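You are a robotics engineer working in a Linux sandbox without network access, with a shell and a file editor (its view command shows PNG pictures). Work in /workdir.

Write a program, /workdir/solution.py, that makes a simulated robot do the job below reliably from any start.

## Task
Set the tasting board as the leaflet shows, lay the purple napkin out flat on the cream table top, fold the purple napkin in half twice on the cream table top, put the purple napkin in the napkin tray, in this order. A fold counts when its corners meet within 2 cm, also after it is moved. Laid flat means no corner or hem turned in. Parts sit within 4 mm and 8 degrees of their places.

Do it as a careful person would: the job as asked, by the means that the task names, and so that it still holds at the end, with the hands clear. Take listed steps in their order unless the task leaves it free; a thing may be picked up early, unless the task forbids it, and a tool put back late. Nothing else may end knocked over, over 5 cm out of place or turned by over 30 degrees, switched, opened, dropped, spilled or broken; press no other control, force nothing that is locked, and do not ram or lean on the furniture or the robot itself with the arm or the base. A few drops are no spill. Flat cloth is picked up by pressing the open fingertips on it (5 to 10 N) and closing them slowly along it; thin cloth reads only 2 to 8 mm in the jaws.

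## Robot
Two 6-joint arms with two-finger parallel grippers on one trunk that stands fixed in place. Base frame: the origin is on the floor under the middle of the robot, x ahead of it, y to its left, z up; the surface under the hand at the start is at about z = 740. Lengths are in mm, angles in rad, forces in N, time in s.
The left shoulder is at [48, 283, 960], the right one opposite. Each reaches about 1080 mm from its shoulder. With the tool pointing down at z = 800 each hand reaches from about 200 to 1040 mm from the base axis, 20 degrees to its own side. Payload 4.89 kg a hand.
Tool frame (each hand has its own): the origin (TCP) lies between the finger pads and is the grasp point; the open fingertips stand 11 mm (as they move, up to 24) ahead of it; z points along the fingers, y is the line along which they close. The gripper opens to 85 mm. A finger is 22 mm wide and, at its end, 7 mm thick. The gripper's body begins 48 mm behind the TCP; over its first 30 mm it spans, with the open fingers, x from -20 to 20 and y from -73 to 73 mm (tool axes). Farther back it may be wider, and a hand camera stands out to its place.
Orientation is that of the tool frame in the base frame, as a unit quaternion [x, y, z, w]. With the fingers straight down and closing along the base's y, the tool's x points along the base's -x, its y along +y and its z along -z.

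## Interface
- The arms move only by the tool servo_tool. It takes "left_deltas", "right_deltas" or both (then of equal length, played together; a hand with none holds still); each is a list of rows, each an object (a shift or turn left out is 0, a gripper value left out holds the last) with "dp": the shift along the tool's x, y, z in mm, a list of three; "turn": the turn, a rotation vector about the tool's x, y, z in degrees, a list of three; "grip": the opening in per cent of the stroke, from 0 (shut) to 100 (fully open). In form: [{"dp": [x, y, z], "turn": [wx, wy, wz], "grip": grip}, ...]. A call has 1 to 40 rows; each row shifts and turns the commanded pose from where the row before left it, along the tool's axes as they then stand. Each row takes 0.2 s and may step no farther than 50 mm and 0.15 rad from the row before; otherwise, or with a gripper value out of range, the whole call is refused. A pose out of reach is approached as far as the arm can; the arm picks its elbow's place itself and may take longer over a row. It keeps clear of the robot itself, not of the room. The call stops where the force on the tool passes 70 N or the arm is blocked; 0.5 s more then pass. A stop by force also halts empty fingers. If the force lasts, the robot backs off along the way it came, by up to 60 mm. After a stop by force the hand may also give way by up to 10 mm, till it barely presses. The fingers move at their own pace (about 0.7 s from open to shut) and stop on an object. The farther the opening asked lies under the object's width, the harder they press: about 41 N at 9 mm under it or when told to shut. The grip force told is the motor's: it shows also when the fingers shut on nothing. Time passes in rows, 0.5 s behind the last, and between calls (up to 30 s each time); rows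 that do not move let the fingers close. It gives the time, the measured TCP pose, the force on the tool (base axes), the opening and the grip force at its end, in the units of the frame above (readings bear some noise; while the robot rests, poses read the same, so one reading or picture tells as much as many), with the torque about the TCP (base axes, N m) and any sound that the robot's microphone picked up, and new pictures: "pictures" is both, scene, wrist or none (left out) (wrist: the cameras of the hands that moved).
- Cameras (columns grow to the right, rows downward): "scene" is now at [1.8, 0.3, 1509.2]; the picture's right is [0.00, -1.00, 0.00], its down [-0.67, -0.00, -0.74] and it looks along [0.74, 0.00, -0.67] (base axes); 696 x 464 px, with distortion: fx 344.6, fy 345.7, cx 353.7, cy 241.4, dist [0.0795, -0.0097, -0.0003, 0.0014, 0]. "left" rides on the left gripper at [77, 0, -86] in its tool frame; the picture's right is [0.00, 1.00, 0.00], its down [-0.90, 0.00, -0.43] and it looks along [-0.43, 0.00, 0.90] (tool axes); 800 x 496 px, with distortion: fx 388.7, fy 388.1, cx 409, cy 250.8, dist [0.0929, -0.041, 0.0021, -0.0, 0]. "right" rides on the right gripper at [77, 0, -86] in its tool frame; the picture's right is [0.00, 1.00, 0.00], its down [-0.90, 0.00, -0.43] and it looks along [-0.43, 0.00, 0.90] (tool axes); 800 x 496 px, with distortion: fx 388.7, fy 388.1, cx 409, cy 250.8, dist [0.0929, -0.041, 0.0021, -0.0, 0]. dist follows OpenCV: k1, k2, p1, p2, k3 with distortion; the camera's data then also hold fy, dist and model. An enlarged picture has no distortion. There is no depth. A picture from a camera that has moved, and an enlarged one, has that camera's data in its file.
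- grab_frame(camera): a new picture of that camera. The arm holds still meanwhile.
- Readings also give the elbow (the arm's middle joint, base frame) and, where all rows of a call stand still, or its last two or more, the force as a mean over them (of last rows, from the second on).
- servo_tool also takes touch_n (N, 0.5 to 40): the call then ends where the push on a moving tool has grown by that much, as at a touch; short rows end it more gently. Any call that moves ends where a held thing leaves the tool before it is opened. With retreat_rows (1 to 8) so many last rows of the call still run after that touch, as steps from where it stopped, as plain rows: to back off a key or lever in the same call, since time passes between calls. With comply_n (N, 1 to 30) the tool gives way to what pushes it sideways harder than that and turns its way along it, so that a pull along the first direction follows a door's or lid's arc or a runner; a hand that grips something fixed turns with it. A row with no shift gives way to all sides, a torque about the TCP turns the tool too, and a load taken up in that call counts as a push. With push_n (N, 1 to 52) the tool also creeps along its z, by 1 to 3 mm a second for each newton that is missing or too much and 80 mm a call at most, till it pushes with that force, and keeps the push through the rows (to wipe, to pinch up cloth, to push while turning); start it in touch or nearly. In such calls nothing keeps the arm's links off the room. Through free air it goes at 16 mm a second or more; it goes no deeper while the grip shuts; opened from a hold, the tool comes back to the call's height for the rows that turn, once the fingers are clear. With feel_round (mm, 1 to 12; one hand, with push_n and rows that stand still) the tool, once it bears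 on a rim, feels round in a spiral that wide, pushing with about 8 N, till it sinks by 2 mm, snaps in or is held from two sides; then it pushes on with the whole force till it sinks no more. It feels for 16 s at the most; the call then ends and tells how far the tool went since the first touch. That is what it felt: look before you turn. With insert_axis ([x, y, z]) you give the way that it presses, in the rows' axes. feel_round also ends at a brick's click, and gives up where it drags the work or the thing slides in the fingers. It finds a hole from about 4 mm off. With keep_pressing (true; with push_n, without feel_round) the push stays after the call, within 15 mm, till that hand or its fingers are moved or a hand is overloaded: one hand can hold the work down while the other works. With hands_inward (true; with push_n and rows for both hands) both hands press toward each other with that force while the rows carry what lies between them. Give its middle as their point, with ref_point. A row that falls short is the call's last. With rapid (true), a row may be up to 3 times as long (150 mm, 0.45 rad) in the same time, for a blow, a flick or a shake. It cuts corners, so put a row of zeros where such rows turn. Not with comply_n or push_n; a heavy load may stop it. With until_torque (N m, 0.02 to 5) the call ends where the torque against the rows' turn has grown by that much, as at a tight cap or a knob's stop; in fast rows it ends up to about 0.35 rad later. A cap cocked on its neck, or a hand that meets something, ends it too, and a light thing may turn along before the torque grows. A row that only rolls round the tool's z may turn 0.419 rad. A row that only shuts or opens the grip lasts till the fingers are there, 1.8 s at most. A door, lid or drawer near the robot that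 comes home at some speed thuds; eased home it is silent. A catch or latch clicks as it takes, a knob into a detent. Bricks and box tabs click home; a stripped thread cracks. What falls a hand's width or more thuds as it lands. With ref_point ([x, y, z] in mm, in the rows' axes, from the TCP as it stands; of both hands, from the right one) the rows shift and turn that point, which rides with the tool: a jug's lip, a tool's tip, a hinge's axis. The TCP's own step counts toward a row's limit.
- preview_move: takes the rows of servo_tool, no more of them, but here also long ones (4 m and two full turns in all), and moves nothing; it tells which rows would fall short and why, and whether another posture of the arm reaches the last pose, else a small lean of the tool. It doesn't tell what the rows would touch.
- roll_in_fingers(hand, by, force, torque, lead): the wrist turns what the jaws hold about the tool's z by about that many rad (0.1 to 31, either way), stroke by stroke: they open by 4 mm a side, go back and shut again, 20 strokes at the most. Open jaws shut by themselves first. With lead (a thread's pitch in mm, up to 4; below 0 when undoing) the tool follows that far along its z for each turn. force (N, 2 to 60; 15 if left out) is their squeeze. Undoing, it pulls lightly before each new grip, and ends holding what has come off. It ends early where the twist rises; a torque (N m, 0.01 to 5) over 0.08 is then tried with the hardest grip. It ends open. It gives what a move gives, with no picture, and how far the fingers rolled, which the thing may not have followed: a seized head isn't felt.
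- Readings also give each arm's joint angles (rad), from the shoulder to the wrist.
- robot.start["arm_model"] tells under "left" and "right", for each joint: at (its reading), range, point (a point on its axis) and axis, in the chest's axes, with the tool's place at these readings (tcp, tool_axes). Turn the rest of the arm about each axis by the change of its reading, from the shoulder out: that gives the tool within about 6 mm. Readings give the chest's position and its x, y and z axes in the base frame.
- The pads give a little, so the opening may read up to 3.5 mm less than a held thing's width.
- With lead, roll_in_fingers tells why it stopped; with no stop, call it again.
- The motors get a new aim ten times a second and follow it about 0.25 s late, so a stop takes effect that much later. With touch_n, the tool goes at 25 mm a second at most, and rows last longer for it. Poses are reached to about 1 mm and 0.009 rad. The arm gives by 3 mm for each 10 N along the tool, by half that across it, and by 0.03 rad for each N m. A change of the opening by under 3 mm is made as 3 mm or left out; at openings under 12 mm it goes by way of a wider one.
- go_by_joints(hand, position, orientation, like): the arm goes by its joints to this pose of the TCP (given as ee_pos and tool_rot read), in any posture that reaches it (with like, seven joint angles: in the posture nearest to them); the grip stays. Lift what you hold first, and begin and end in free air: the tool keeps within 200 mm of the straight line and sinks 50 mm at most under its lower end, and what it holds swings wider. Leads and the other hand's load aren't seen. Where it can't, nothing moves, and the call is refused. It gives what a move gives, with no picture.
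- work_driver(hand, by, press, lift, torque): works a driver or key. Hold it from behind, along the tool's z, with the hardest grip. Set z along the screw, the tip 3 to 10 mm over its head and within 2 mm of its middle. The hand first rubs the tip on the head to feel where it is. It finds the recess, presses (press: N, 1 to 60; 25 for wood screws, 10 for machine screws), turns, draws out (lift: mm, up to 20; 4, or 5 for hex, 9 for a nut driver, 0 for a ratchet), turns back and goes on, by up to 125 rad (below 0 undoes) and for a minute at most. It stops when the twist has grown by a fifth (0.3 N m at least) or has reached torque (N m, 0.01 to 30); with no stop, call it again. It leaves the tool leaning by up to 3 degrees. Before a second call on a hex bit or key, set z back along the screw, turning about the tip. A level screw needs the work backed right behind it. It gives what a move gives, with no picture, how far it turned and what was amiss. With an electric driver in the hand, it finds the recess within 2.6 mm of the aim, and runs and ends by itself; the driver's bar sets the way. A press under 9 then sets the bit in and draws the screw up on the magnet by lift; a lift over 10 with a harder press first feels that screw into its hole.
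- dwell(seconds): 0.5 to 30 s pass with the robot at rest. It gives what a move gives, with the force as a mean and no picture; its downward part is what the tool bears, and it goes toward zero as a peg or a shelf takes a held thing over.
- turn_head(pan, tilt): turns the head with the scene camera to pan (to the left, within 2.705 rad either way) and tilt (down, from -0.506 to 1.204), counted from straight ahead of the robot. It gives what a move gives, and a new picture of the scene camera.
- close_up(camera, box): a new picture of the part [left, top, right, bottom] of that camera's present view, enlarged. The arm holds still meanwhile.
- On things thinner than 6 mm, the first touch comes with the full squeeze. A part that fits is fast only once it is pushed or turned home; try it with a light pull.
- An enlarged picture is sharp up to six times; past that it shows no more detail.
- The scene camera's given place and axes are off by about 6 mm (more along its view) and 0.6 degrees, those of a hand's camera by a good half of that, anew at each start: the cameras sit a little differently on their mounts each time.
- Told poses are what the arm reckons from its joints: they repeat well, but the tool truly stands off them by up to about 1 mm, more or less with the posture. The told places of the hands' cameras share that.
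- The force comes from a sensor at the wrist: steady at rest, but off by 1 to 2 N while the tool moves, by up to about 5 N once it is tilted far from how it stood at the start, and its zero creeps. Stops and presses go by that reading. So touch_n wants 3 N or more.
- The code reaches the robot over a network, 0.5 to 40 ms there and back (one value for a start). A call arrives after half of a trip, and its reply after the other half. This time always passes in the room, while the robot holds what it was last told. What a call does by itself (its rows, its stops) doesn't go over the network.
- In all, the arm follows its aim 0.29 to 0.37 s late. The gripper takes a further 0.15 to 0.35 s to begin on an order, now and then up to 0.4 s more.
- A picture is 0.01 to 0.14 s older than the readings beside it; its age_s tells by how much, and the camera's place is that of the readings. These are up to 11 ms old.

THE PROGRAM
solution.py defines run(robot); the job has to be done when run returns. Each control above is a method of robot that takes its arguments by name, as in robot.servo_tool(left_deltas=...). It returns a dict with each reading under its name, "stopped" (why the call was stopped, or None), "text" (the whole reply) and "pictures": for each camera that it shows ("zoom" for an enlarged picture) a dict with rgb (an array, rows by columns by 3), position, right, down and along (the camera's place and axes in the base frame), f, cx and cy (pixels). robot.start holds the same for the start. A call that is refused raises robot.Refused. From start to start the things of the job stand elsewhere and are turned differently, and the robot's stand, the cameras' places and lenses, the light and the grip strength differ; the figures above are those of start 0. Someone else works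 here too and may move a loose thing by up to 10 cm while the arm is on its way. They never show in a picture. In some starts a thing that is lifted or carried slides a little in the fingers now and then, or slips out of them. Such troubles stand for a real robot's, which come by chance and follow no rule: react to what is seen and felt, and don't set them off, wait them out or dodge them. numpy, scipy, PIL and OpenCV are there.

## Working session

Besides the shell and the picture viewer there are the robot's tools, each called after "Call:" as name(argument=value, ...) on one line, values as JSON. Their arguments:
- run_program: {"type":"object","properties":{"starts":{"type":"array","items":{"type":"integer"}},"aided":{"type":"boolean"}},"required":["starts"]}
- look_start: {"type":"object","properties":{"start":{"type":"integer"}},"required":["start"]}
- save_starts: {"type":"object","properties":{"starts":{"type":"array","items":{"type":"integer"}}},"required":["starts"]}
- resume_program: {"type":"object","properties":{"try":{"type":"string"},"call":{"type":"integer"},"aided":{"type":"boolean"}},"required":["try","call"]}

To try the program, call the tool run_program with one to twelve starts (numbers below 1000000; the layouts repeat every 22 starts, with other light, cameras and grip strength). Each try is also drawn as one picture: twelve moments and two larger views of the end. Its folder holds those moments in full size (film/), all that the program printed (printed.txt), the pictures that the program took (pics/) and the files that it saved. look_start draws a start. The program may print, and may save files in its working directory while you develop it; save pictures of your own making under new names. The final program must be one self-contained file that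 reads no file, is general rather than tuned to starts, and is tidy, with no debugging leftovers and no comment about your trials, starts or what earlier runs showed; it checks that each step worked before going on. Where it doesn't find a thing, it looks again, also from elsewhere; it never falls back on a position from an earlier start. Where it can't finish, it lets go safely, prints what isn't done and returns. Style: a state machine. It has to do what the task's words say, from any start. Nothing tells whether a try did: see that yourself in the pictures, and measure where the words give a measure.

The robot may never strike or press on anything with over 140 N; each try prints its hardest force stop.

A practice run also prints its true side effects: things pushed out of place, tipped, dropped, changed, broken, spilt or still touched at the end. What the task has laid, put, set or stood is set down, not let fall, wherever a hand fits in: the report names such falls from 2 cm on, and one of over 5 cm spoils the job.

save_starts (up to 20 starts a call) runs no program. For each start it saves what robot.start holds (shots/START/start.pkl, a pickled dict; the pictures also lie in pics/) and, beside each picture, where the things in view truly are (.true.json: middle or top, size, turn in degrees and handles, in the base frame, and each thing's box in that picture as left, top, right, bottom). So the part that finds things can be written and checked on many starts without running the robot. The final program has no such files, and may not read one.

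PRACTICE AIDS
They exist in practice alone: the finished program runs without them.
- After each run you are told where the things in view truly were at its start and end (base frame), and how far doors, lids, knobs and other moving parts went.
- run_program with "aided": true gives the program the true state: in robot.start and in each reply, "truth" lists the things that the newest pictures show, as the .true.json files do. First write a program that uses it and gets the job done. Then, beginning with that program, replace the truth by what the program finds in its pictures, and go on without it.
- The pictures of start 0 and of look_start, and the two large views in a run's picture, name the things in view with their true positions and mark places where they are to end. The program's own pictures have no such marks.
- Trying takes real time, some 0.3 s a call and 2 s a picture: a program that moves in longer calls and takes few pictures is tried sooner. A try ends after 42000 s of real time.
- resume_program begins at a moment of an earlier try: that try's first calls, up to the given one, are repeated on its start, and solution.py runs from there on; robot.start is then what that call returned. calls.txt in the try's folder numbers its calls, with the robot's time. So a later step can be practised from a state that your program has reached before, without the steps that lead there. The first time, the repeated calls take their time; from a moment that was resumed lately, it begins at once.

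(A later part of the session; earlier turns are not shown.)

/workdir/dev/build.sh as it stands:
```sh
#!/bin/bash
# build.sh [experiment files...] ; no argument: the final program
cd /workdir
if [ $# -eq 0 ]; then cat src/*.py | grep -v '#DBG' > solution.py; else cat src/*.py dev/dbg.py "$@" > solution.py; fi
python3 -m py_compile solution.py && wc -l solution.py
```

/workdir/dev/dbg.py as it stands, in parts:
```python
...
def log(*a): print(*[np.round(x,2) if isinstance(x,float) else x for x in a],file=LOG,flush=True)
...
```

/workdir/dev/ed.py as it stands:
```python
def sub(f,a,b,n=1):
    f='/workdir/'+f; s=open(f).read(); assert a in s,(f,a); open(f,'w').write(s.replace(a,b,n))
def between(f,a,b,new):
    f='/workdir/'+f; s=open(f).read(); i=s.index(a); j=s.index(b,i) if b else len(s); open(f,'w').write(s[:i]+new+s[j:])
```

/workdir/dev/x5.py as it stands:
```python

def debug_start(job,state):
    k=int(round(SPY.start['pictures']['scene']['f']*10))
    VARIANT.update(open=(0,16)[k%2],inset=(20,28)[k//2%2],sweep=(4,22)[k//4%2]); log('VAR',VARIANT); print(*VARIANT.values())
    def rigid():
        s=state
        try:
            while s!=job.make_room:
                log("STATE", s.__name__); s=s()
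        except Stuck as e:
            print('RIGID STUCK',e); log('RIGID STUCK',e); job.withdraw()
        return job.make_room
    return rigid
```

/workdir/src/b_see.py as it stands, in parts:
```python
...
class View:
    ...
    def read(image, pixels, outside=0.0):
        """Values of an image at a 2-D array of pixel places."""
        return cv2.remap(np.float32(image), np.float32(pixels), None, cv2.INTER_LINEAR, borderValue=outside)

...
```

```bash
cd /workdir/dev; (for l in 0 30; do python3 mock.py 1 $l ik; done > /tmp/m1.txt 2>&1 &) ; for l in -170 170; do python3 mock.py 1 $l ik; done > /tmp/m2.txt 2>&1; sleep 5; cat /tmp/m1.txt /tmp/m2.txt
```

```text
END 22.67
Not done: set the tasting board
317.40000000000003
0 make_room {'wrist': 633, 'elbow': 518, 'limit': 58, 'cost': 0, 'joint': ('right', 3)}
0 inspect {'wrist': 134, 'elbow': 277, 'limit': 19, 'cost': 0, 'joint': ('left', 3)}
0 straighten_hem {'wrist': 176, 'elbow': 348, 'limit': 49, 'cost': 0, 'joint': ('left', 3)}
0 lay_out {'wrist': 226, 'elbow': 196, 'limit': 19, 'cost': 0, 'joint': ('right', 3)}
0 turn_sheet {'wrist': 166, 'elbow': 344, 'limit': 49, 'cost': 0, 'joint': ('left', 3)}
0 draw_back {'wrist': 190, 'elbow': 344, 'limit': 49, 'cost': 0, 'joint': ('left', 3)}
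0 fold_once {'wrist': 190, 'elbow': 198, 'limit': 18, 'cost': 0, 'joint': ('left', 4)}
0 turn_strip {'wrist': 134, 'elbow': 269, 'limit': 45, 'cost': 0, 'joint': ('right', 3)}
0 fold_again {'wrist': 116, 'elbow': 191, 'limit': 16, 'cost': 0, 'joint': ('right', 4)}
0 stow {'wrist': 385, 'elbow': 288, 'limit': 21, 'cost': 0, 'joint': ('left', 3)}
0 check_tray {'wrist': 473, 'elbow': 452, 'limit': 49, 'cost': 0, 'joint': ('left', 3)}
0 tidy_up {'wrist': 473, 'elbow': 452, 'limit': 49, 'cost': 0, 'joint': ('left', 3)}
END 22.5
Not done: set the tasting board
319.0
30 make_room {'wrist': 633, 'elbow': 518, 'limit': 58, 'cost': 0, 'joint': ('right', 3)}
30 inspect {'wrist': 132, 'elbow': 245, 'limit': 19, 'cost': 0, 'joint': ('right', 3)}
30 straighten_hem {'wrist': 176, 'elbow': 349, 'limit': 53, 'cost': 0, 'joint': ('left', 3)}
30 lay_out {'wrist': 226, 'elbow': 192, 'limit': 16, 'cost': 0, 'joint': ('left', 4)}
30 turn_sheet {'wrist': 163, 'elbow': 342, 'limit': 48, 'cost': 0, 'joint': ('right', 3)}
30 draw_back {'wrist': 190, 'elbow': 345, 'limit': 53, 'cost': 0, 'joint': ('left', 3)}
30 fold_once {'wrist': 190, 'elbow': 194, 'limit': 16, 'cost': 0, 'joint': ('left', 4)}
30 turn_strip {'wrist': 132, 'elbow': 266, 'limit': 48, 'cost': 0, 'joint': ('left', 3)}
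30 fold_again {'wrist': 116, 'elbow': 218, 'limit': 13, 'cost': 0, 'joint': ('left', 4)}
30 stow {'wrist': 491, 'elbow': 414, 'limit': 21, 'cost': 0, 'joint': ('left', 3)}
30 check_tray {'wrist': 501, 'elbow': 462, 'limit': 53, 'cost': 0, 'joint': ('left', 3)}
30 tidy_up {'wrist': 501, 'elbow': 462, 'limit': 53, 'cost': 0, 'joint': ('left', 3)}
END 23.23
Not done: set the tasting board
320.6
-170 make_room {'wrist': 633, 'elbow': 518, 'limit': 58, 'cost': 0, 'joint': ('right', 3)}
-170 inspect {'wrist': 132, 'elbow': 275, 'limit': -1, 'cost': 46, 'joint': ('left', 3)}
-170 straighten_hem {'wrist': 176, 'elbow': 358, 'limit': 19, 'cost': 0, 'joint': ('left', 3)}
-170 lay_out {'wrist': 226, 'elbow': 286, 'limit': 7, 'cost': 0, 'joint': ('right', 4)}
-170 turn_sheet {'wrist': 145, 'elbow': 345, 'limit': 19, 'cost': 0, 'joint': ('left', 3)}
-170 draw_back {'wrist': 190, 'elbow': 364, 'limit': 19, 'cost': 0, 'joint': ('left', 3)}
-170 fold_once {'wrist': 190, 'elbow': 294, 'limit': -1, 'cost': 46, 'joint': ('left', 3)}
-170 turn_strip {'wrist': 132, 'elbow': 266, 'limit': 19, 'cost': 0, 'joint': ('left', 3)}
-170 fold_again {'wrist': 116, 'elbow': 219, 'limit': -1, 'cost': 46, 'joint': ('left', 3)}
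-170 stow {'wrist': 304, 'elbow': 266, 'limit': -1, 'cost': 46, 'joint': ('left', 3)}
-170 check_tray {'wrist': 318, 'elbow': 393, 'limit': -1, 'cost': 46, 'joint': ('left', 3)}
-170 tidy_up {'wrist': 321, 'elbow': 406, 'limit': 19, 'cost': 0, 'joint': ('left', 3)}
DRAG [0 0] f #115 t275.5 w19 l[ 560.  470.  #109 t260.5 w20 l[835.2 158.  778.2] F[0.0, 0.0, 0.0] w22.0 g0 r[831.4  39.6 778.8] F[0.0, 0.0, 0.0] w22.0
Not done: set the tasting board
275.5000000000002
170 make_room {'wrist': 633, 'elbow': 518, 'limit': 58, 'cost': 0, 'joint': ('right', 3)}
170 inspect {'wrist': 132, 'elbow': 245, 'limit': 19, 'cost': 0, 'joint': ('right', 3)}
170 straighten_hem {'wrist': 176, 'elbow': 362, 'limit': 48, 'cost': 0, 'joint': ('left', 3)}
170 lay_out {'wrist': 226, 'elbow': 286, 'limit': 7, 'cost': 0, 'joint': ('left', 4)}
170 turn_sheet {'wrist': 145, 'elbow': 345, 'limit': 19, 'cost': 0, 'joint': ('right', 3)}
170 draw_back {'wrist': 132, 'elbow': 267, 'limit': 33, 'cost': 0, 'joint': ('right', 3)}
170 fold_once {'wrist': 190, 'elbow': 294, 'limit': 8, 'cost': 0, 'joint': ('left', 4)}
170 check_tray {'wrist': 629, 'elbow': 499, 'limit': 64, 'cost': 0, 'joint': ('left', 3)}
170 stow {'wrist': 548, 'elbow': 414, 'limit': 21, 'cost': 0, 'joint': ('left', 3)}
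170 tidy_up {'wrist': 633, 'elbow': 500, 'limit': 58, 'cost': 0, 'joint': ('left', 3)}
```

```bash
cd /workdir; python3 - <<'E'
import sys; sys.path.insert(0,'dev')
from ed import *
sub('dev/x5.py',"VARIANT.update(open=(0,16)[k%2],inset=(20,28)[k//2%2],sweep=(4,22)[k//4%2])","VARIANT.update(overhang=(18,21)[k%2],peak=(0.47,0.5)[k//2%2])")
E
dev/build.sh dev/x5.py; rm -rf src_026; cp -r src src_026
```

```text
1973 solution.py
```

Call:
run_program(starts=[27,30,33,34,35,38,39,40,0,271,191,168], aided=true)

```text
start 27: the program ran to its end; ended at 780 s after 395 calls; force stops 0; side effects: none; picture: runs/026_start27/film.png
truly, at the start (base frame, mm): tasting board middle [1029.0, -12.0, 751.0], turned -79.0 degrees; tasting cup middle [943.0, -224.0, 759.0], turned 177.0 degrees; name sign middle [878.0, -426.0, 778.0], turned -93.0 degrees; tasting cup middle [643.0, -440.0, 759.0], turned -88.0 degrees; name sign middle [875.0, -486.0, 778.0], turned -93.0 degrees; tasting cup middle [958.0, -390.0, 759.0], turned -88.0 degrees; name sign middle [885.0, -306.0, 778.0], turned -93.0 degrees; tasting cup middle [771.0, -444.0, 759.0], turned -95.0 degrees; name sign middle [882.0, -366.0, 778.0], turned -93.0 degrees; purple napkin middle [777.0, -42.0, 758.0], its own corners [[879.0, -14.0, 742.0], [839.0, -97.0, 741.0], [695.0, -136.0, 742.0], [753.0, 36.0, 741.0]], 31% lying open; cream table top top [860.0, -50.0, 740.0], turned -90.0 degrees; napkin tray top [824.0, 330.0, 745.0], turned -61.0 degrees; sign holder middle [880.0, -396.0, 748.0], turned -93.0 degrees
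truly, at the end (base frame, mm): tasting board middle [642.0, -552.0, 751.0], turned -90.0 degrees; tasting cup middle [629.0, -441.0, 771.0], turned 177.0 degrees; name sign middle [674.0, -441.0, 782.0], turned -90.0 degrees; tasting cup middle [629.0, -516.0, 771.0], turned -88.0 degrees; name sign middle [674.0, -515.0, 782.0], turned -90.0 degrees; tasting cup middle [629.0, -589.0, 771.0], turned -88.0 degrees; name sign middle [675.0, -589.0, 782.0], turned -90.0 degrees; tasting cup middle [630.0, -664.0, 771.0], turned -95.0 degrees; name sign middle [675.0, -663.0, 782.0], turned -90.0 degrees; purple napkin middle [824.0, 337.0, 748.0], its own corners [[848.0, 433.0, 749.0], [851.0, 430.0, 746.0], [847.0, 434.0, 746.0], [851.0, 431.0, 752.0]], 26% lying open; cream table top top [860.0, -50.0, 740.0], turned -90.0 degrees; napkin tray top [824.0, 330.0, 745.0], turned -61.0 degrees; napkin tray middle [824.0, 330.0, 750.0], turned -61.0 degrees; sign holder middle [880.0, -396.0, 748.0], turned -93.0 degrees
18 0.47
All done.

start 30: the program ran to its end; ended at 751 s after 383 calls; force stops 0; side effects: none; picture: runs/026_start30/film.png
truly, at the start (base frame, mm): tasting board middle [1014.0, 13.0, 751.0], turned -69.0 degrees; tasting cup middle [658.0, -370.0, 759.0], turned -75.0 degrees; name sign middle [939.0, -320.0, 778.0], turned -61.0 degrees; tasting cup middle [766.0, -131.0, 759.0], turned -9.0 degrees; name sign middle [967.0, -372.0, 778.0], turned -61.0 degrees; tasting cup middle [687.0, -181.0, 759.0], turned 56.0 degrees; name sign middle [881.0, -214.0, 778.0], turned -61.0 degrees; tasting cup middle [766.0, -216.0, 759.0], turned -157.0 degrees; name sign middle [910.0, -267.0, 778.0], turned -61.0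 degrees; purple napkin middle [777.0, 58.0, 758.0], its own corners [[879.0, 86.0, 742.0], [839.0, 3.0, 741.0], [695.0, -36.0, 742.0], [753.0, 136.0, 741.0]], 31% lying open; cream table top top [860.0, 50.0, 740.0], turned -90.0 degrees; napkin tray top [880.0, 444.0, 745.0], turned -56.0 degrees; sign holder middle [924.0, -293.0, 748.0], turned -61.0 degrees
truly, at the end (base frame, mm): tasting board middle [754.0, -452.0, 751.0], turned -89.0 degrees; tasting cup middle [740.0, -341.0, 771.0], turned -75.0 degrees; name sign middle [785.0, -340.0, 782.0], turned -90.0 degrees; tasting cup middle [740.0, -415.0, 771.0], turned -9.0 degrees; name sign middle [787.0, -414.0, 782.0], turned -89.0 degrees; tasting cup middle [742.0, -488.0, 771.0], turned 57.0 degrees; name sign middle [787.0, -488.0, 782.0], turned -89.0 degrees; tasting cup middle [744.0, -564.0, 771.0], turned -157.0 degrees; name sign middle [788.0, -562.0, 782.0], turned -89.0 degrees; purple napkin middle [885.0, 450.0, 748.0], its own corners [[987.0, 438.0, 746.0], [971.0, 445.0, 756.0], [974.0, 421.0, 751.0], [977.0, 427.0, 746.0]], 27% lying open; cream table top top [860.0, 50.0, 740.0], turned -90.0 degrees; napkin tray top [880.0, 444.0, 745.0], turned -56.0 degrees; napkin tray middle [880.0, 444.0, 750.0], turned -56.0 degrees
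21 0.5
Not done: fold the napkin twice

start 33: the program ran to its end; ended at 706 s after 363 calls; force stops 0; side effects: none; picture: runs/026_start33/film.png
truly, at the start (base frame, mm): tasting board middle [1008.0, -17.0, 751.0], turned -98.0 degrees; tasting cup middle [742.0, -352.0, 759.0], turned -160.0 degrees; name sign middle [869.0, -287.0, 778.0], turned -92.0 degrees; tasting cup middle [693.0, -167.0, 759.0], turned 79.0 degrees; name sign middle [867.0, -347.0, 778.0], turned -92.0 degrees; tasting cup middle [808.0, -91.0, 759.0], turned -180.0 degrees; name sign middle [874.0, -167.0, 778.0], turned -92.0 degrees; tasting cup middle [717.0, -84.0, 759.0], turned 49.0 degrees; name sign middle [872.0, -227.0, 778.0], turned -92.0 degrees; purple napkin middle [777.0, 58.0, 758.0], its own corners [[879.0, 85.0, 742.0], [839.0, 3.0, 741.0], [695.0, -36.0, 742.0], [753.0, 136.0, 741.0]], 31% lying open; cream table top top [860.0, 50.0, 740.0], turned -90.0 degrees; napkin tray top [907.0, 428.0, 745.0], turned -126.0 degrees; sign holder middle [871.0, -257.0, 748.0], turned -92.0 degrees
truly, at the end (base frame, mm): tasting board middle [639.0, -452.0, 751.0], turned -90.0 degrees; tasting cup middle [627.0, -342.0, 771.0], turned -160.0 degrees; name sign middle [673.0, -342.0, 782.0], turned -90.0 degrees; tasting cup middle [627.0, -415.0, 771.0], turned 79.0 degrees; name sign middle [672.0, -416.0, 782.0], turned -90.0 degrees; tasting cup middle [627.0, -489.0, 771.0], turned -130.0 degrees; name sign middle [672.0, -490.0, 782.0], turned -90.0 degrees; tasting cup middle [628.0, -563.0, 771.0], turned 109.0 degrees; name sign middle [673.0, -563.0, 782.0], turned -90.0 degrees; purple napkin middle [908.0, 426.0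, 748.0], its own corners [[919.0, 321.0, 747.0], [929.0, 338.0, 753.0], [923.0, 334.0, 754.0], [920.0, 324.0, 746.0]], 27% lying open; cream table top top [860.0, 50.0, 740.0], turned -90.0 degrees; napkin tray top [907.0, 428.0, 745.0], turned -126.0 degrees; napkin tray middle [907.0, 428.0, 750.0], turned -126.0 degrees
18 0.5
Not done: fold the napkin twice

start 34: the program ran to its end; ended at 652 s after 335 calls; force stops 0; side effects: none; picture: runs/026_start34/film.png
truly, at the start (base frame, mm): tasting board middle [1044.0, -137.0, 751.0], turned 77.0 degrees; tasting cup middle [705.0, -244.0, 759.0], turned -142.0 degrees; name sign middle [870.0, -385.0, 778.0], turned -90.0 degrees; tasting cup middle [917.0, -185.0, 759.0], turned 108.0 degrees; name sign middle [870.0, -445.0, 778.0], turned -90.0 degrees; tasting cup middle [719.0, -160.0, 759.0], turned 113.0 degrees; name sign middle [870.0, -265.0, 778.0], turned -90.0 degrees; tasting cup middle [721.0, -476.0, 759.0], turned -8.0 degrees; name sign middle [870.0, -325.0, 778.0], turned -90.0 degrees; purple napkin middle [777.0, -42.0, 758.0], its own corners [[879.0, -15.0, 742.0], [839.0, -97.0, 741.0], [694.0, -136.0, 742.0], [753.0, 36.0, 741.0]], 31% lying open; cream table top top [860.0, -50.0, 740.0], turned -90.0 degrees; napkin tray top [888.0, 276.0, 745.0], turned -85.0 degrees
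truly, at the end (base frame, mm): tasting board middle [641.0, -551.0, 751.0], turned 90.0 degrees; tasting cup middle [653.0, -663.0, 771.0], turned -142.0 degrees; name sign middle [608.0, -662.0, 782.0], turned 90.0 degrees; tasting cup middle [653.0, -588.0, 771.0], turned 108.0 degrees; name sign middle [608.0, -590.0, 782.0], turned 90.0 degrees; tasting cup middle [653.0, -514.0, 771.0], turned -167.0 degrees; name sign middle [607.0, -515.0, 782.0], turned 90.0 degrees; tasting cup middle [651.0, -440.0, 771.0], turned -9.0 degrees; name sign middle [607.0, -441.0, 782.0], turned 90.0 degrees; purple napkin middle [895.0, 284.0, 748.0], its own corners [[964.0, 363.0, 746.0], [966.0, 349.0, 746.0], [953.0, 357.0, 746.0], [949.0, 363.0, 749.0]], 26% lying open; cream table top top [860.0, -50.0, 740.0], turned -90.0 degrees; napkin tray top [888.0, 276.0, 745.0], turned -85.0 degrees; sign holder middle [873.0, -355.0, 748.0], turned -90.0 degrees
18 0.47
All done.

start 35: the program ran to its end; ended at 785 s after 421 calls; force stops 0; side effects: none; picture: runs/026_start35/film.png
truly, at the start (base frame, mm): tasting board middle [1016.0, -67.0, 751.0], turned -96.0 degrees; tasting cup middle [806.0, -200.0, 759.0], turned -154.0 degrees; name sign middle [805.0, -399.0, 778.0], turned -88.0 degrees; tasting cup middle [659.0, -249.0, 759.0], turned 161.0 degrees; name sign middle [807.0, -459.0, 778.0], turned -88.0 degrees; tasting cup middle [649.0, -419.0, 759.0], turned -93.0 degrees; name sign middle [801.0, -279.0, 778.0], turned -88.0 degrees; tasting cup middle [671.0, -502.0, 759.0], turned -20.0 degrees; name sign middle [803.0, -339.0, 778.0], turned -88.0 degrees; purple napkin middle [777.0, -42.0, 758.0], its own corners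 [[879.0, -14.0, 742.0], [839.0, -97.0, 741.0], [695.0, -136.0, 742.0], [753.0, 36.0, 741.0]], 31% lying open; cream table top top [860.0, -50.0, 740.0], turned -90.0 degrees; napkin tray top [839.0, 247.0, 745.0], turned -121.0 degrees; napkin tray middle [839.0, 247.0, 750.0], turned -121.0 degrees; sign holder middle [804.0, -369.0, 748.0], turned -88.0 degrees
truly, at the end (base frame, mm): tasting board middle [639.0, -548.0, 751.0], turned -90.0 degrees; tasting cup middle [626.0, -436.0, 771.0], turned -114.0 degrees; name sign middle [671.0, -437.0, 782.0], turned -90.0 degrees; tasting cup middle [626.0, -510.0, 771.0], turned 161.0 degrees; name sign middle [673.0, -511.0, 782.0], turned -90.0 degrees; tasting cup middle [628.0, -584.0, 771.0], turned -93.0 degrees; name sign middle [673.0, -585.0, 782.0], turned -90.0 degrees; tasting cup middle [628.0, -659.0, 771.0], turned -17.0 degrees; name sign middle [673.0, -659.0, 782.0], turned -90.0 degrees; purple napkin middle [858.0, 228.0, 756.0], its own corners [[878.0, 217.0, 746.0], [813.0, 230.0, 746.0], [938.0, 281.0, 746.0], [931.0, 283.0, 750.0]], 27% lying open; cream table top top [860.0, -50.0, 740.0], turned -90.0 degrees; napkin tray top [839.0, 247.0, 745.0], turned -121.0 degrees; sign holder middle [804.0, -369.0, 748.0], turned -88.0 degrees
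18 0.5
Stopped: could not lay the napkin within the tray
Not done: put the napkin in the tray

start 38: the program ran to its end; ended at 676 s after 366 calls; force stops 0; side effects: none; picture: runs/026_start38/film.png
truly, at the start (base frame, mm): tasting board middle [988.0, -48.0, 751.0], turned -77.0 degrees; tasting cup middle [707.0, -255.0, 759.0], turned 15.0 degrees; name sign middle [868.0, -309.0, 778.0], turned -91.0 degrees; tasting cup middle [683.0, -125.0, 759.0], turned -91.0 degrees; name sign middle [867.0, -369.0, 778.0], turned -91.0 degrees; tasting cup middle [745.0, -386.0, 759.0], turned -113.0 degrees; name sign middle [871.0, -189.0, 778.0], turned -91.0 degrees; tasting cup middle [904.0, -521.0, 759.0], turned -121.0 degrees; name sign middle [870.0, -249.0, 778.0], turned -91.0 degrees; purple napkin middle [777.0, 8.0, 758.0], its own corners [[879.0, 35.0, 742.0], [839.0, -47.0, 741.0], [695.0, -86.0, 742.0], [753.0, 86.0, 741.0]], 31% lying open; cream table top top [860.0, 0.0, 740.0], turned -90.0 degrees; napkin tray top [846.0, 360.0, 745.0], turned -55.0 degrees
truly, at the end (base frame, mm): tasting board middle [643.0, -500.0, 751.0], turned -90.0 degrees; tasting cup middle [631.0, -390.0, 771.0], turned 12.0 degrees; name sign middle [677.0, -390.0, 782.0], turned -90.0 degrees; tasting cup middle [631.0, -462.0, 771.0], turned -152.0 degrees; name sign middle [676.0, -464.0, 782.0], turned -90.0 degrees; tasting cup middle [632.0, -537.0, 771.0], turned -113.0 degrees; name sign middle [676.0, -537.0, 782.0], turned -90.0 degrees; tasting cup middle [632.0, -610.0, 771.0], turned -121.0 degrees; name sign middle [675.0, -612.0, 782.0], turned -90.0 degrees; purple napkin middle [850.0, 359.0, 749.0],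 its own corners [[947.0, 339.0, 747.0], [941.0, 346.0, 750.0], [942.0, 337.0, 751.0], [947.0, 344.0, 746.0]], 25% lying open; cream table top top [860.0, 0.0, 740.0], turned -90.0 degrees; napkin tray top [846.0, 360.0, 745.0], turned -55.0 degrees; napkin tray middle [846.0, 360.0, 750.0], turned -55.0 degrees
18 0.47
All done.

start 39: the program ran to its end; ended at 682 s after 360 calls; force stops 0; side effects: none; picture: runs/026_start39/film.png
truly, at the start (base frame, mm): tasting board middle [1011.0, -95.0, 751.0], turned 77.0 degrees; tasting cup middle [771.0, -144.0, 759.0], turned 41.0 degrees; name sign middle [864.0, -375.0, 778.0], turned -96.0 degrees; tasting cup middle [661.0, -147.0, 759.0], turned -89.0 degrees; name sign middle [857.0, -435.0, 778.0], turned -96.0 degrees; tasting cup middle [694.0, -418.0, 759.0], turned -67.0 degrees; name sign middle [876.0, -256.0, 778.0], turned -96.0 degrees; tasting cup middle [656.0, -278.0, 759.0], turned 145.0 degrees; name sign middle [870.0, -315.0, 778.0], turned -96.0 degrees; purple napkin middle [732.0, 55.0, 756.0], its own corners [[836.0, 75.0, 741.0], [828.0, -16.0, 741.0], [683.0, -28.0, 742.0], [718.0, 160.0, 741.0]], 35% lying open; cream table top top [860.0, 0.0, 740.0], turned -90.0 degrees; napkin tray top [768.0, 344.0, 745.0], turned -82.0 degrees; sign holder middle [867.0, -345.0, 748.0], turned -96.0 degrees
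truly, at the end (base frame, mm): tasting board middle [640.0, -500.0, 751.0], turned 91.0 degrees; tasting cup middle [652.0, -612.0, 771.0], turned 41.0 degrees; name sign middle [608.0, -611.0, 782.0], turned 90.0 degrees; tasting cup middle [651.0, -537.0, 771.0], turned -88.0 degrees; name sign middle [607.0, -536.0, 782.0], turned 90.0 degrees; tasting cup middle [651.0, -462.0, 771.0], turned -62.0 degrees; name sign middle [606.0, -463.0, 782.0], turned 91.0 degrees; tasting cup middle [650.0, -388.0, 771.0], turned 146.0 degrees; name sign middle [605.0, -389.0, 782.0], turned 90.0 degrees; purple napkin middle [767.0, 347.0, 749.0], its own corners [[832.0, 429.0, 746.0], [828.0, 411.0, 747.0], [829.0, 419.0, 746.0], [829.0, 426.0, 747.0]], 26% lying open; cream table top top [860.0, 0.0, 740.0], turned -90.0 degrees; napkin tray top [768.0, 344.0, 745.0], turned -82.0 degrees; napkin tray middle [768.0, 344.0, 750.0], turned -82.0 degrees; sign holder middle [866.0, -345.0, 748.0], turned -96.0 degrees
18 0.47
All done.

start 40: the program ran to its end; ended at 811 s after 431 calls; force stops 0; side effects: none; picture: runs/026_start40/film.png
truly, at the start (base frame, mm): tasting board middle [1002.0, -53.0, 751.0], turned -88.0 degrees; tasting cup middle [661.0, -323.0, 759.0], turned 17.0 degrees; name sign middle [783.0, -319.0, 778.0], turned -75.0 degrees; tasting cup middle [636.0, -431.0, 759.0], turned -101.0 degrees; name sign middle [798.0, -377.0, 778.0], turned -75.0 degrees; tasting cup middle [957.0, -335.0, 759.0], turned 129.0 degrees; name sign middle [753.0, -203.0, 778.0], turned -75.0 degrees; tasting cup middle [898.0, -416.0, 759.0], turned -164.0 degrees; name sign middle [768.0, -261.0, 778.0], turned -75.0 degrees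; purple napkin middle [777.0, -42.0, 758.0], its own corners [[879.0, -14.0, 742.0], [839.0, -97.0, 741.0], [695.0, -136.0, 742.0], [753.0, 36.0, 741.0]], 31% lying open; cream table top top [860.0, -50.0, 740.0], turned -90.0 degrees; napkin tray top [730.0, 236.0, 745.0], turned -80.0 degrees; napkin tray middle [730.0, 236.0, 750.0], turned -80.0 degrees; sign holder middle [776.0, -290.0, 748.0], turned -75.0 degrees
truly, at the end (base frame, mm): tasting board middle [640.0, -548.0, 751.0], turned -90.0 degrees; tasting cup middle [627.0, -436.0, 771.0], turned 17.0 degrees; name sign middle [673.0, -437.0, 782.0], turned -90.0 degrees; tasting cup middle [627.0, -509.0, 771.0], turned -101.0 degrees; name sign middle [673.0, -511.0, 782.0], turned -90.0 degrees; tasting cup middle [628.0, -584.0, 771.0], turned 129.0 degrees; name sign middle [672.0, -585.0, 782.0], turned -90.0 degrees; tasting cup middle [627.0, -659.0, 771.0], turned -165.0 degrees; name sign middle [672.0, -659.0, 782.0], turned -90.0 degrees; purple napkin middle [732.0, 240.0, 748.0], its own corners [[789.0, 325.0, 750.0], [791.0, 314.0, 746.0], [789.0, 315.0, 746.0], [789.0, 322.0, 749.0]], 26% lying open; cream table top top [860.0, -50.0, 740.0], turned -90.0 degrees; napkin tray top [730.0, 236.0, 745.0], turned -80.0 degrees; sign holder middle [773.0, -292.0, 748.0], turned -76.0 degrees; napkin tray middle [730.0, 236.0, 750.0], turned -80.0 degrees
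18 0.5
All done.

start 0: the program ran to its end; ended at 686 s after 342 calls; force stops 0; side effects: none; picture: runs/026_start0/film.png
truly, at the start (base frame, mm): tasting board middle [964.0, 82.0, 751.0], turned -86.0 degrees; tasting cup middle [692.0, -174.0, 759.0], turned 87.0 degrees; name sign middle [779.0, -337.0, 778.0], turned -91.0 degrees; tasting cup middle [911.0, -376.0, 759.0], turned 99.0 degrees; name sign middle [778.0, -397.0, 778.0], turned -91.0 degrees; tasting cup middle [782.0, -113.0, 759.0], turned -113.0 degrees; name sign middle [781.0, -217.0, 778.0], turned -91.0 degrees; tasting cup middle [672.0, -400.0, 759.0], turned -98.0 degrees; name sign middle [780.0, -277.0, 778.0], turned -91.0 degrees; purple napkin middle [735.0, 0.0, 759.0], its own corners [[830.0, 10.0, 741.0], [753.0, -41.0, 741.0], [618.0, -38.0, 741.0], [683.0, 93.0, 741.0]], 25% lying open; cream table top top [860.0, 0.0, 740.0], turned -90.0 degrees; napkin tray top [733.0, 373.0, 745.0], turned -105.0 degrees; napkin tray middle [733.0, 373.0, 750.0], turned -105.0 degrees; sign holder middle [780.0, -307.0, 748.0], turned -91.0 degrees
truly, at the end (base frame, mm): tasting board middle [642.0, -500.0, 751.0], turned -90.0 degrees; tasting cup middle [692.0, -174.0, 759.0], turned 87.0 degrees; name sign middle [676.0, -390.0, 782.0], turned -90.0 degrees; tasting cup middle [911.0, -376.0, 759.0], turned 99.0 degrees; name sign middle [676.0, -465.0, 782.0], turned -90.0 degrees; tasting cup middle [926.0, -113.0, 759.0], turned -119.0 degrees; name sign middle [674.0, -538.0, 782.0], turned -90.0 degrees; tasting cup middle [668.0, -283.0, 759.0], turned -101.0 degrees; name sign middle [717.0, -493.0, 770.0], turned -90.0 degrees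; purple napkin middle [738.0, 368.0, 750.0], its own corners [[795.0, 308.0, 746.0], [784.0, 282.0, 749.0], [791.0, 281.0, 749.0], [787.0, 284.0, 746.0]], 25% lying open; cream table top top [860.0, 0.0, 740.0], turned -90.0 degrees; napkin tray top [733.0, 373.0, 745.0], turned -105.0 degrees; napkin tray middle [733.0, 373.0, 750.0], turned -105.0 degrees; sign holder middle [779.0, -307.0, 748.0], turned -91.0 degrees
18 0.5
RIGID STUCK not found: yellow sign
Not done: set the tasting board

start 271: the program ran to its end; ended at 877 s after 438 calls; force stops 0; side effects: none; picture: runs/026_start271/film.png
truly, at the start (base frame, mm): tasting board middle [1024.0, -8.0, 751.0], turned -54.0 degrees; tasting cup middle [769.0, -105.0, 759.0], turned -159.0 degrees; name sign middle [847.0, -355.0, 778.0], turned -71.0 degrees; tasting cup middle [667.0, -350.0, 759.0], turned -86.0 degrees; name sign middle [866.0, -411.0, 778.0], turned -71.0 degrees; tasting cup middle [655.0, -147.0, 759.0], turned -9.0 degrees; name sign middle [808.0, -241.0, 778.0], turned -71.0 degrees; tasting cup middle [957.0, -247.0, 759.0], turned -99.0 degrees; name sign middle [827.0, -298.0, 778.0], turned -71.0 degrees; purple napkin middle [723.0, 50.0, 756.0], its own corners [[827.0, 63.0, 741.0], [764.0, 2.0, 741.0], [590.0, -2.0, 743.0], [734.0, 124.0, 741.0]], 30% lying open; cream table top top [860.0, 0.0, 740.0], turned -90.0 degrees; napkin tray top [836.0, 340.0, 745.0], turned -52.0 degrees; sign holder middle [837.0, -326.0, 748.0], turned -71.0 degrees
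truly, at the end (base frame, mm): tasting board middle [644.0, -501.0, 751.0], turned -90.0 degrees; tasting cup middle [631.0, -389.0, 771.0], turned -159.0 degrees; name sign middle [677.0, -389.0, 782.0], turned -90.0 degrees; tasting cup middle [631.0, -463.0, 771.0], turned -85.0 degrees; name sign middle [677.0, -464.0, 782.0], turned -90.0 degrees; tasting cup middle [632.0, -537.0, 771.0], turned -9.0 degrees; name sign middle [677.0, -537.0, 782.0], turned -90.0 degrees; tasting cup middle [633.0, -613.0, 771.0], turned -99.0 degrees; name sign middle [678.0, -611.0, 782.0], turned -89.0 degrees; purple napkin middle [828.0, 342.0, 750.0], its own corners [[834.0, 431.0, 746.0], [826.0, 428.0, 746.0], [846.0, 445.0, 749.0], [843.0, 448.0, 746.0]], 26% lying open; cream table top top [860.0, 0.0, 740.0], turned -90.0 degrees; napkin tray top [836.0, 340.0, 745.0], turned -52.0 degrees; napkin tray middle [836.0, 340.0, 750.0], turned -52.0 degrees; sign holder middle [836.0, -327.0, 748.0], turned -72.0 degrees
21 0.5
Not done: fold the napkin twice

start 191: the program ran to its end; ended at 1080 s after 523 calls; force stops 0; side effects: none; picture: runs/026_start191/film.png
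truly, at the start (base frame, mm): tasting board middle [1045.0, 36.0, 751.0], turned 64.0 degrees; tasting cup middle [754.0, -139.0, 759.0], turned 94.0 degrees; name sign middle [874.0, -248.0, 778.0], turned -98.0 degrees; tasting cup middle [809.0, -25.0, 759.0], turned -21.0 degrees; name sign middle [866.0, -307.0, 778.0], turned -98.0 degrees; tasting cup middle [692.0, -32.0, 759.0], turned 6.0 degrees; name sign middle [892.0, -129.0, 778.0], turned -98.0 degrees; tasting cup middle [623.0, -151.0, 759.0], turned -86.0 degrees; name sign middle [883.0, -189.0, 778.0], turned -98.0 degrees; purple napkin middle [744.0, 123.0, 757.0], its own corners [[837.0, 169.0, 741.0], [811.0, 80.0, 740.0], [713.0, 22.0, 749.0], [675.0, 204.0, 741.0]], 30% lying open; cream table top top [860.0, 100.0, 740.0], turned -90.0 degrees; napkin tray top [887.0, 339.0, 745.0], turned -86.0 degrees; sign holder middle [879.0, -218.0, 748.0], turned -98.0 degrees
truly, at the end (base frame, mm): tasting board middle [641.0, -400.0, 751.0], turned 90.0 degrees; tasting cup middle [900.0, -157.0, 762.0], turned 2.0 degrees; name sign middle [604.0, -510.0, 782.0], turned 90.0 degrees; tasting cup middle [860.0, -26.0, 759.0], turned -20.0 degrees; name sign middle [626.0, -464.0, 764.0], turned -169.0 degrees; tasting cup middle [685.0, -173.0, 759.0], turned 45.0 degrees; name sign middle [953.0, -218.0, 778.0], turned -98.0 degrees; tasting cup middle [574.0, -171.0, 759.0], turned -77.0 degrees; name sign middle [944.0, -277.0, 778.0], turned -98.0 degrees; purple napkin middle [731.0, -1.0, 742.0], its own corners [[883.0, 142.0, 743.0], [880.0, -138.0, 751.0], [587.0, -152.0, 741.0], [587.0, 143.0, 744.0]], 95% lying open; cream table top top [860.0, 100.0, 740.0], turned -90.0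 degrees; napkin tray top [887.0, 339.0, 745.0], turned -86.0 degrees; napkin tray middle [887.0, 339.0, 750.0], turned -86.0 degrees
18 0.47
RIGID STUCK not found: green sign
Stopped: could not lay the napkin flat
Not done: set the tasting board; lay the napkin flat; fold the napkin twice; put the napkin in the tray

start 168: the program ran to its end; ended at 638 s after 333 calls; force stops 0; side effects: none; picture: runs/026_start168/film.png
truly, at the start (base frame, mm): tasting board middle [995.0, -43.0, 751.0], turned -85.0 degrees; tasting cup middle [822.0, -194.0, 759.0], turned 52.0 degrees; name sign middle [930.0, -371.0, 778.0], turned -85.0 degrees; tasting cup middle [743.0, -332.0, 759.0], turned -102.0 degrees; name sign middle [935.0, -431.0, 778.0], turned -85.0 degrees; tasting cup middle [609.0, -205.0, 759.0], turned -104.0 degrees; name sign middle [920.0, -251.0, 778.0], turned -85.0 degrees; tasting cup middle [601.0, -294.0, 759.0], turned -113.0 degrees; name sign middle [925.0, -311.0, 778.0], turned -85.0 degrees; purple napkin middle [717.0, 61.0, 756.0], its own corners [[819.0, 75.0, 742.0], [795.0, -12.0, 741.0], [583.0, 0.0, 742.0], [756.0, 127.0, 748.0]], 31% lying open; cream table top top [860.0, 0.0, 740.0], turned -90.0 degrees; napkin tray top [862.0, 334.0, 745.0], turned -128.0 degrees; sign holder middle [928.0, -341.0, 748.0], turned -85.0 degrees
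truly, at the end (base frame, mm): tasting board middle [643.0, -500.0, 751.0], turned -90.0 degrees; tasting cup middle [632.0, -390.0, 771.0], turned 52.0 degrees; name sign middle [676.0, -390.0, 782.0], turned -90.0 degrees; tasting cup middle [631.0, -463.0, 771.0], turned -102.0 degrees; name sign middle [676.0, -462.0, 782.0], turned -90.0 degrees; tasting cup middle [630.0, -538.0, 771.0], turned -173.0 degrees; name sign middle [675.0, -537.0, 782.0], turned -90.0 degrees; tasting cup middle [629.0, -612.0, 771.0], turned -113.0 degrees; name sign middle [675.0, -611.0, 782.0], turned -91.0 degrees; purple napkin middle [858.0, 341.0, 749.0], its own corners [[962.0, 349.0, 746.0], [947.0, 347.0, 747.0], [952.0, 354.0, 746.0], [957.0, 355.0, 748.0]], 26% lying open; cream table top top [860.0, 0.0, 740.0], turned -90.0 degrees; napkin tray top [862.0, 334.0, 745.0], turned -128.0 degrees; napkin tray middle [862.0, 334.0, 750.0], turned -128.0 degrees
18 0.47
Not done: fold the napkin twice
```

```bash
cd /workdir; cat > dev/naps.py <<'E'
import sys,re,glob,numpy as np,itertools
for f in sorted(glob.glob('/workdir/runs/%s_*/log.txt'%sys.argv[1])):
    if sys.argv[2:] and f.split('start')[1].split('/')[0] not in sys.argv[2:]: continue
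    L=open(f).read().split('\n'); print('==',f.split('/')[-2],[l for l in L if l.startswith('VAR')])
    on=False; st=''
    for l in L:
        if l.startswith('STATE'): st=l.split()[1]
        if st=='fold_once': on=True
        if not on: continue
        if l.startswith('STATE') and st not in('inspect',): print(st)
        m=re.match(r'\s+NAP (.+?) (\[\[.*\]\]) (\S+) (\S+)',l)
        if m:
            c=np.array(eval(m[2])); o=float(m[3]); d=sorted(round(np.linalg.norm(a-b)) for a,b in itertools.combinations(c,2))
            print('   ',m[1],m[2].replace(' ',''),o,m[4],d[:2] if o>.4 else d[-3:])
        elif l.startswith(('DRAG','STOWED','SHEET')): print('   ',l)
E
python3 dev/naps.py 026 27 30 33 34
```

```text
== 026_start27 ["VAR {'overhang': 18, 'peak': 0.47}"]
fold_once
    look [[552,136,723],[553,-148,739],[846,-157,741],[841,138,741]] 0.98 746.0 [284, 290]
    scooped [[544,128,755],[553,-150,750],[845,-157,741],[839,139,741]] 0.99 755.0 [278, 292]
    over [[827,120,774],[822,-153,764],[850,-158,741],[840,138,741]] 0.5 774.0 [37, 40]
    DRAG [1.9 8.6] far [840.5 838.8] depth [17.8 18.7]
    look [[850,126,742],[840,-155,742],[851,-158,741],[842,138,741]] 0.51 754.0 [11, 14]
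    SHEET [144.3 144.9] [296.  298.5] 10.11 7.64 area 0.51
turn_strip
    look [[587,-10,741],[875,-18,742],[876,-5,741],[578,-16,741]] 0.5 752.0 [11, 13]
    SHEET [300.1 298.7] [145.2 148.2] 7.36 3.86 area 0.51
fold_again
    look [[557,-5,741],[846,-15,742],[847,-3,741],[551,-10,733]] 0.53 750.0 [11, 12]
    scooped [[557,-6,750],[846,-15,742],[846,-2,741],[552,-12,752]] 0.52 752.0 [8, 13]
    over [[832,-6,760],[850,-16,742],[850,-3,741],[833,-12,768]] 0.27 768.0 [27, 31, 33]
    DRAG [ 1.6 -0.6] far [849.1 848.3] depth [15.9 15.1]
    look [[850,-7,745],[852,-14,742],[852,-3,741],[853,-12,751]] 0.27 756.0 [9, 11, 13]
    SHEET [143.8 147.5] [149.4 150.4] 6.34 1.83 area 0.26
stow
    look [[678,1,744],[681,-6,742],[680,5,741],[682,-4,750]] 0.26 750.0 [9, 11, 13]
    in tray [[853,435,749],[856,432,746],[852,436,746],[856,434,752]] 0.24 779.0 [6, 6, 7]
check_tray
    look [[848,433,749],[851,430,746],[847,434,746],[851,431,752]] 0.26 760.0 [6, 6, 8]
    STOWED [144.6 149.6] [148.5 150.7] 3.72 1.74 [1.4 2.6] -24.9
tidy_up
== 026_start30 ["VAR {'overhang': 21, 'peak': 0.5}"]
fold_once
    look [[551,169,728],[553,-119,746],[843,-122,741],[841,164,741]] 0.99 746.0 [286, 289]
    scooped [[549,167,753],[561,-113,747],[843,-122,741],[841,164,741]] 0.99 753.0 [280, 282]
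    over [[828,165,770],[827,-114,754],[848,-122,741],[845,164,741]] 0.5 770.0 [26, 34]
    DRAG [-0.5  2.1] far [845.3 844.2] depth [19.2 16.3]
    look [[852,167,741],[843,-117,741],[852,-122,741],[848,164,741]] 0.5 753.0 [5, 10]
    SHEET [150.4 150. ] [292.6 298.3] 7.73 7.23 area 0.51
turn_strip
    look [[885,15,741],[598,27,741],[593,18,741],[882,19,741]] 0.5 751.0 [5, 10]
    SHEET [298.5 295.9] [144.6 143.6] 5.66 4.58 area 0.52
fold_again
    look [[842,14,741],[559,33,735],[556,23,730],[839,18,741]] 0.5 752.0 [5, 12]
    scooped [[842,14,741],[561,35,747],[556,23,750],[839,18,741]] 0.5 754.0 [5, 13]
    over [[847,15,742],[821,28,758],[822,16,765],[844,19,741]] 0.25 771.0 [33, 33, 34]
    DRAG [0.6 2.3] far [845.5 843.3] depth [19.6 19.4]
    look [[850,16,742],[838,29,746],[844,16,749],[847,19,741]] 0.27 752.0 [14, 15, 18]
    SHEET [145.2 146.9] [146.4 149.1] 3.36 1.56 area 0.26
stow
    look [[688,21,742],[676,34,746],[681,21,749],[685,25,741]] 0.26 749.0 [14, 14, 18]
    in tray [[988,440,746],[972,446,756],[975,422,751],[978,429,746]] 0.25 776.0 [21, 23, 25]
check_tray
    look [[987,438,746],[971,445,756],[974,421,751],[977,427,746]] 0.27 767.0 [21, 22, 25]
    STOWED [145.2 163.8] [157.4 148.2] 13.58 7.07 [5.2 1.5] -18.79
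tidy_up
== 026_start33 ["VAR {'overhang': 18, 'peak': 0.5}"]
fold_once
    look [[554,204,731],[556,-83,743],[843,-94,744],[847,197,741]] 0.99 748.0 [287, 287]
    scooped [[554,203,750],[555,-86,749],[843,-94,744],[847,197,741]] 0.99 750.0 [288, 289]
    over [[834,196,764],[830,-89,761],[844,-93,744],[847,197,741]] 0.5 764.0 [22, 26]
    DRAG [-2.2  0. ] far [849.6 847.5] depth [16.3 16.7]
    look [[848,198,742],[843,-92,742],[845,-93,741],[848,198,741]] 0.5 750.0 [1, 2]
    SHEET [149.2 147.7] [291.5 297.6] 8.02 6.12 area 0.51
turn_strip
    look [[882,29,742],[589,30,742],[587,27,741],[881,29,741]] 0.52 747.0 [1, 4]
    SHEET [297.  294.3] [144.7 144.7] 4.85 3.02 area 0.51
fold_again
    look [[848,28,742],[556,33,735],[555,30,733],[847,28,741]] 0.52 747.0 [1, 4]
    scooped [[848,28,742],[554,32,749],[554,30,749],[847,28,741]] 0.52 753.0 [1, 2]
    over [[848,29,741],[830,33,763],[830,31,765],[846,28,741]] 0.27 767.0 [29, 29, 30]
    DRAG [2.3 1.7] far [847.1 845.9] depth [15.2 13.4]
    look [[848,29,741],[847,34,746],[847,33,747],[846,28,741]] 0.27 754.0 [7, 8, 8]
    SHEET [145.2 145.2] [149.6 149.4] 3.97 1.87 area 0.26
stow
    look [[683,22,741],[682,28,746],[682,26,748],[681,21,741]] 0.25 753.0 [8, 9, 9]
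    in tray [[926,316,747],[937,332,752],[931,328,753],[927,318,746]] 0.26 773.0 [14, 18, 20]
check_tray
    look [[919,321,747],[929,338,753],[923,334,754],[920,324,746]] 0.27 761.0 [15, 18, 21]
    STOWED [150.2 147.7] [163.1 148.5] 12.35 1.4 [ 2.1 -2.4] -22.38
tidy_up
== 026_start34 ["VAR {'overhang': 18, 'peak': 0.47}"]
fold_once
    look [[551,120,728],[555,-169,744],[845,-168,741],[841,118,741]] 0.97 745.0 [286, 289]
    scooped [[550,119,752],[556,-169,749],[845,-168,741],[841,118,741]] 0.97 752.0 [286, 288]
    over [[831,114,769],[829,-169,762],[845,-169,741],[850,116,741]] 0.5 769.0 [26, 34]
    DRAG [4.1 0.4] far [844.5 843.8] depth [15.1 15.2]
    look [[855,115,741],[839,-172,741],[846,-170,741],[852,116,741]] 0.5 752.0 [3, 7]
    SHEET [144.1 141.5] [288.6 296.5] 4.27 6.78 area 0.51
turn_strip
    look [[585,-26,741],[875,-35,741],[873,-28,741],[585,-27,741]] 0.5 748.0 [1, 7]
    SHEET [290.8 298. ] [142.3 142.8] 4.56 4.97 area 0.51
fold_again
    look [[552,-24,734],[841,-25,741],[839,-18,741],[554,-26,730]] 0.51 748.0 [5, 7]
    scooped [[552,-24,752],[841,-25,741],[839,-18,741],[555,-25,750]] 0.51 752.0 [4, 7]
    over [[825,-17,765],[844,-28,741],[842,-21,741],[824,-18,766]] 0.25 768.0 [31, 33, 34]
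    DRAG [ 4.4 -3.1] far [841.5 848.8] depth [15.4 15.7]
    look [[851,-18,741],[850,-29,741],[848,-21,741],[847,-18,745]] 0.26 754.0 [8, 11, 12]
    SHEET [143.7 147. ] [148.9 148.8] 3.64 2.55 area 0.26
stow
    look [[683,-21,741],[683,-32,741],[680,-25,741],[679,-21,744]] 0.25 749.0 [8, 11, 12]
    in tray [[965,362,746],[967,348,746],[955,357,746],[950,363,749]] 0.24 775.0 [15, 15, 23]
check_tray
    look [[964,363,746],[966,349,746],[953,357,746],[949,363,749]] 0.26 763.0 [15, 15, 22]
    STOWED [150.  148.3] [156.4 145. ] 5.87 3.34 [5.8 5.6] -20.99
tidy_up
```

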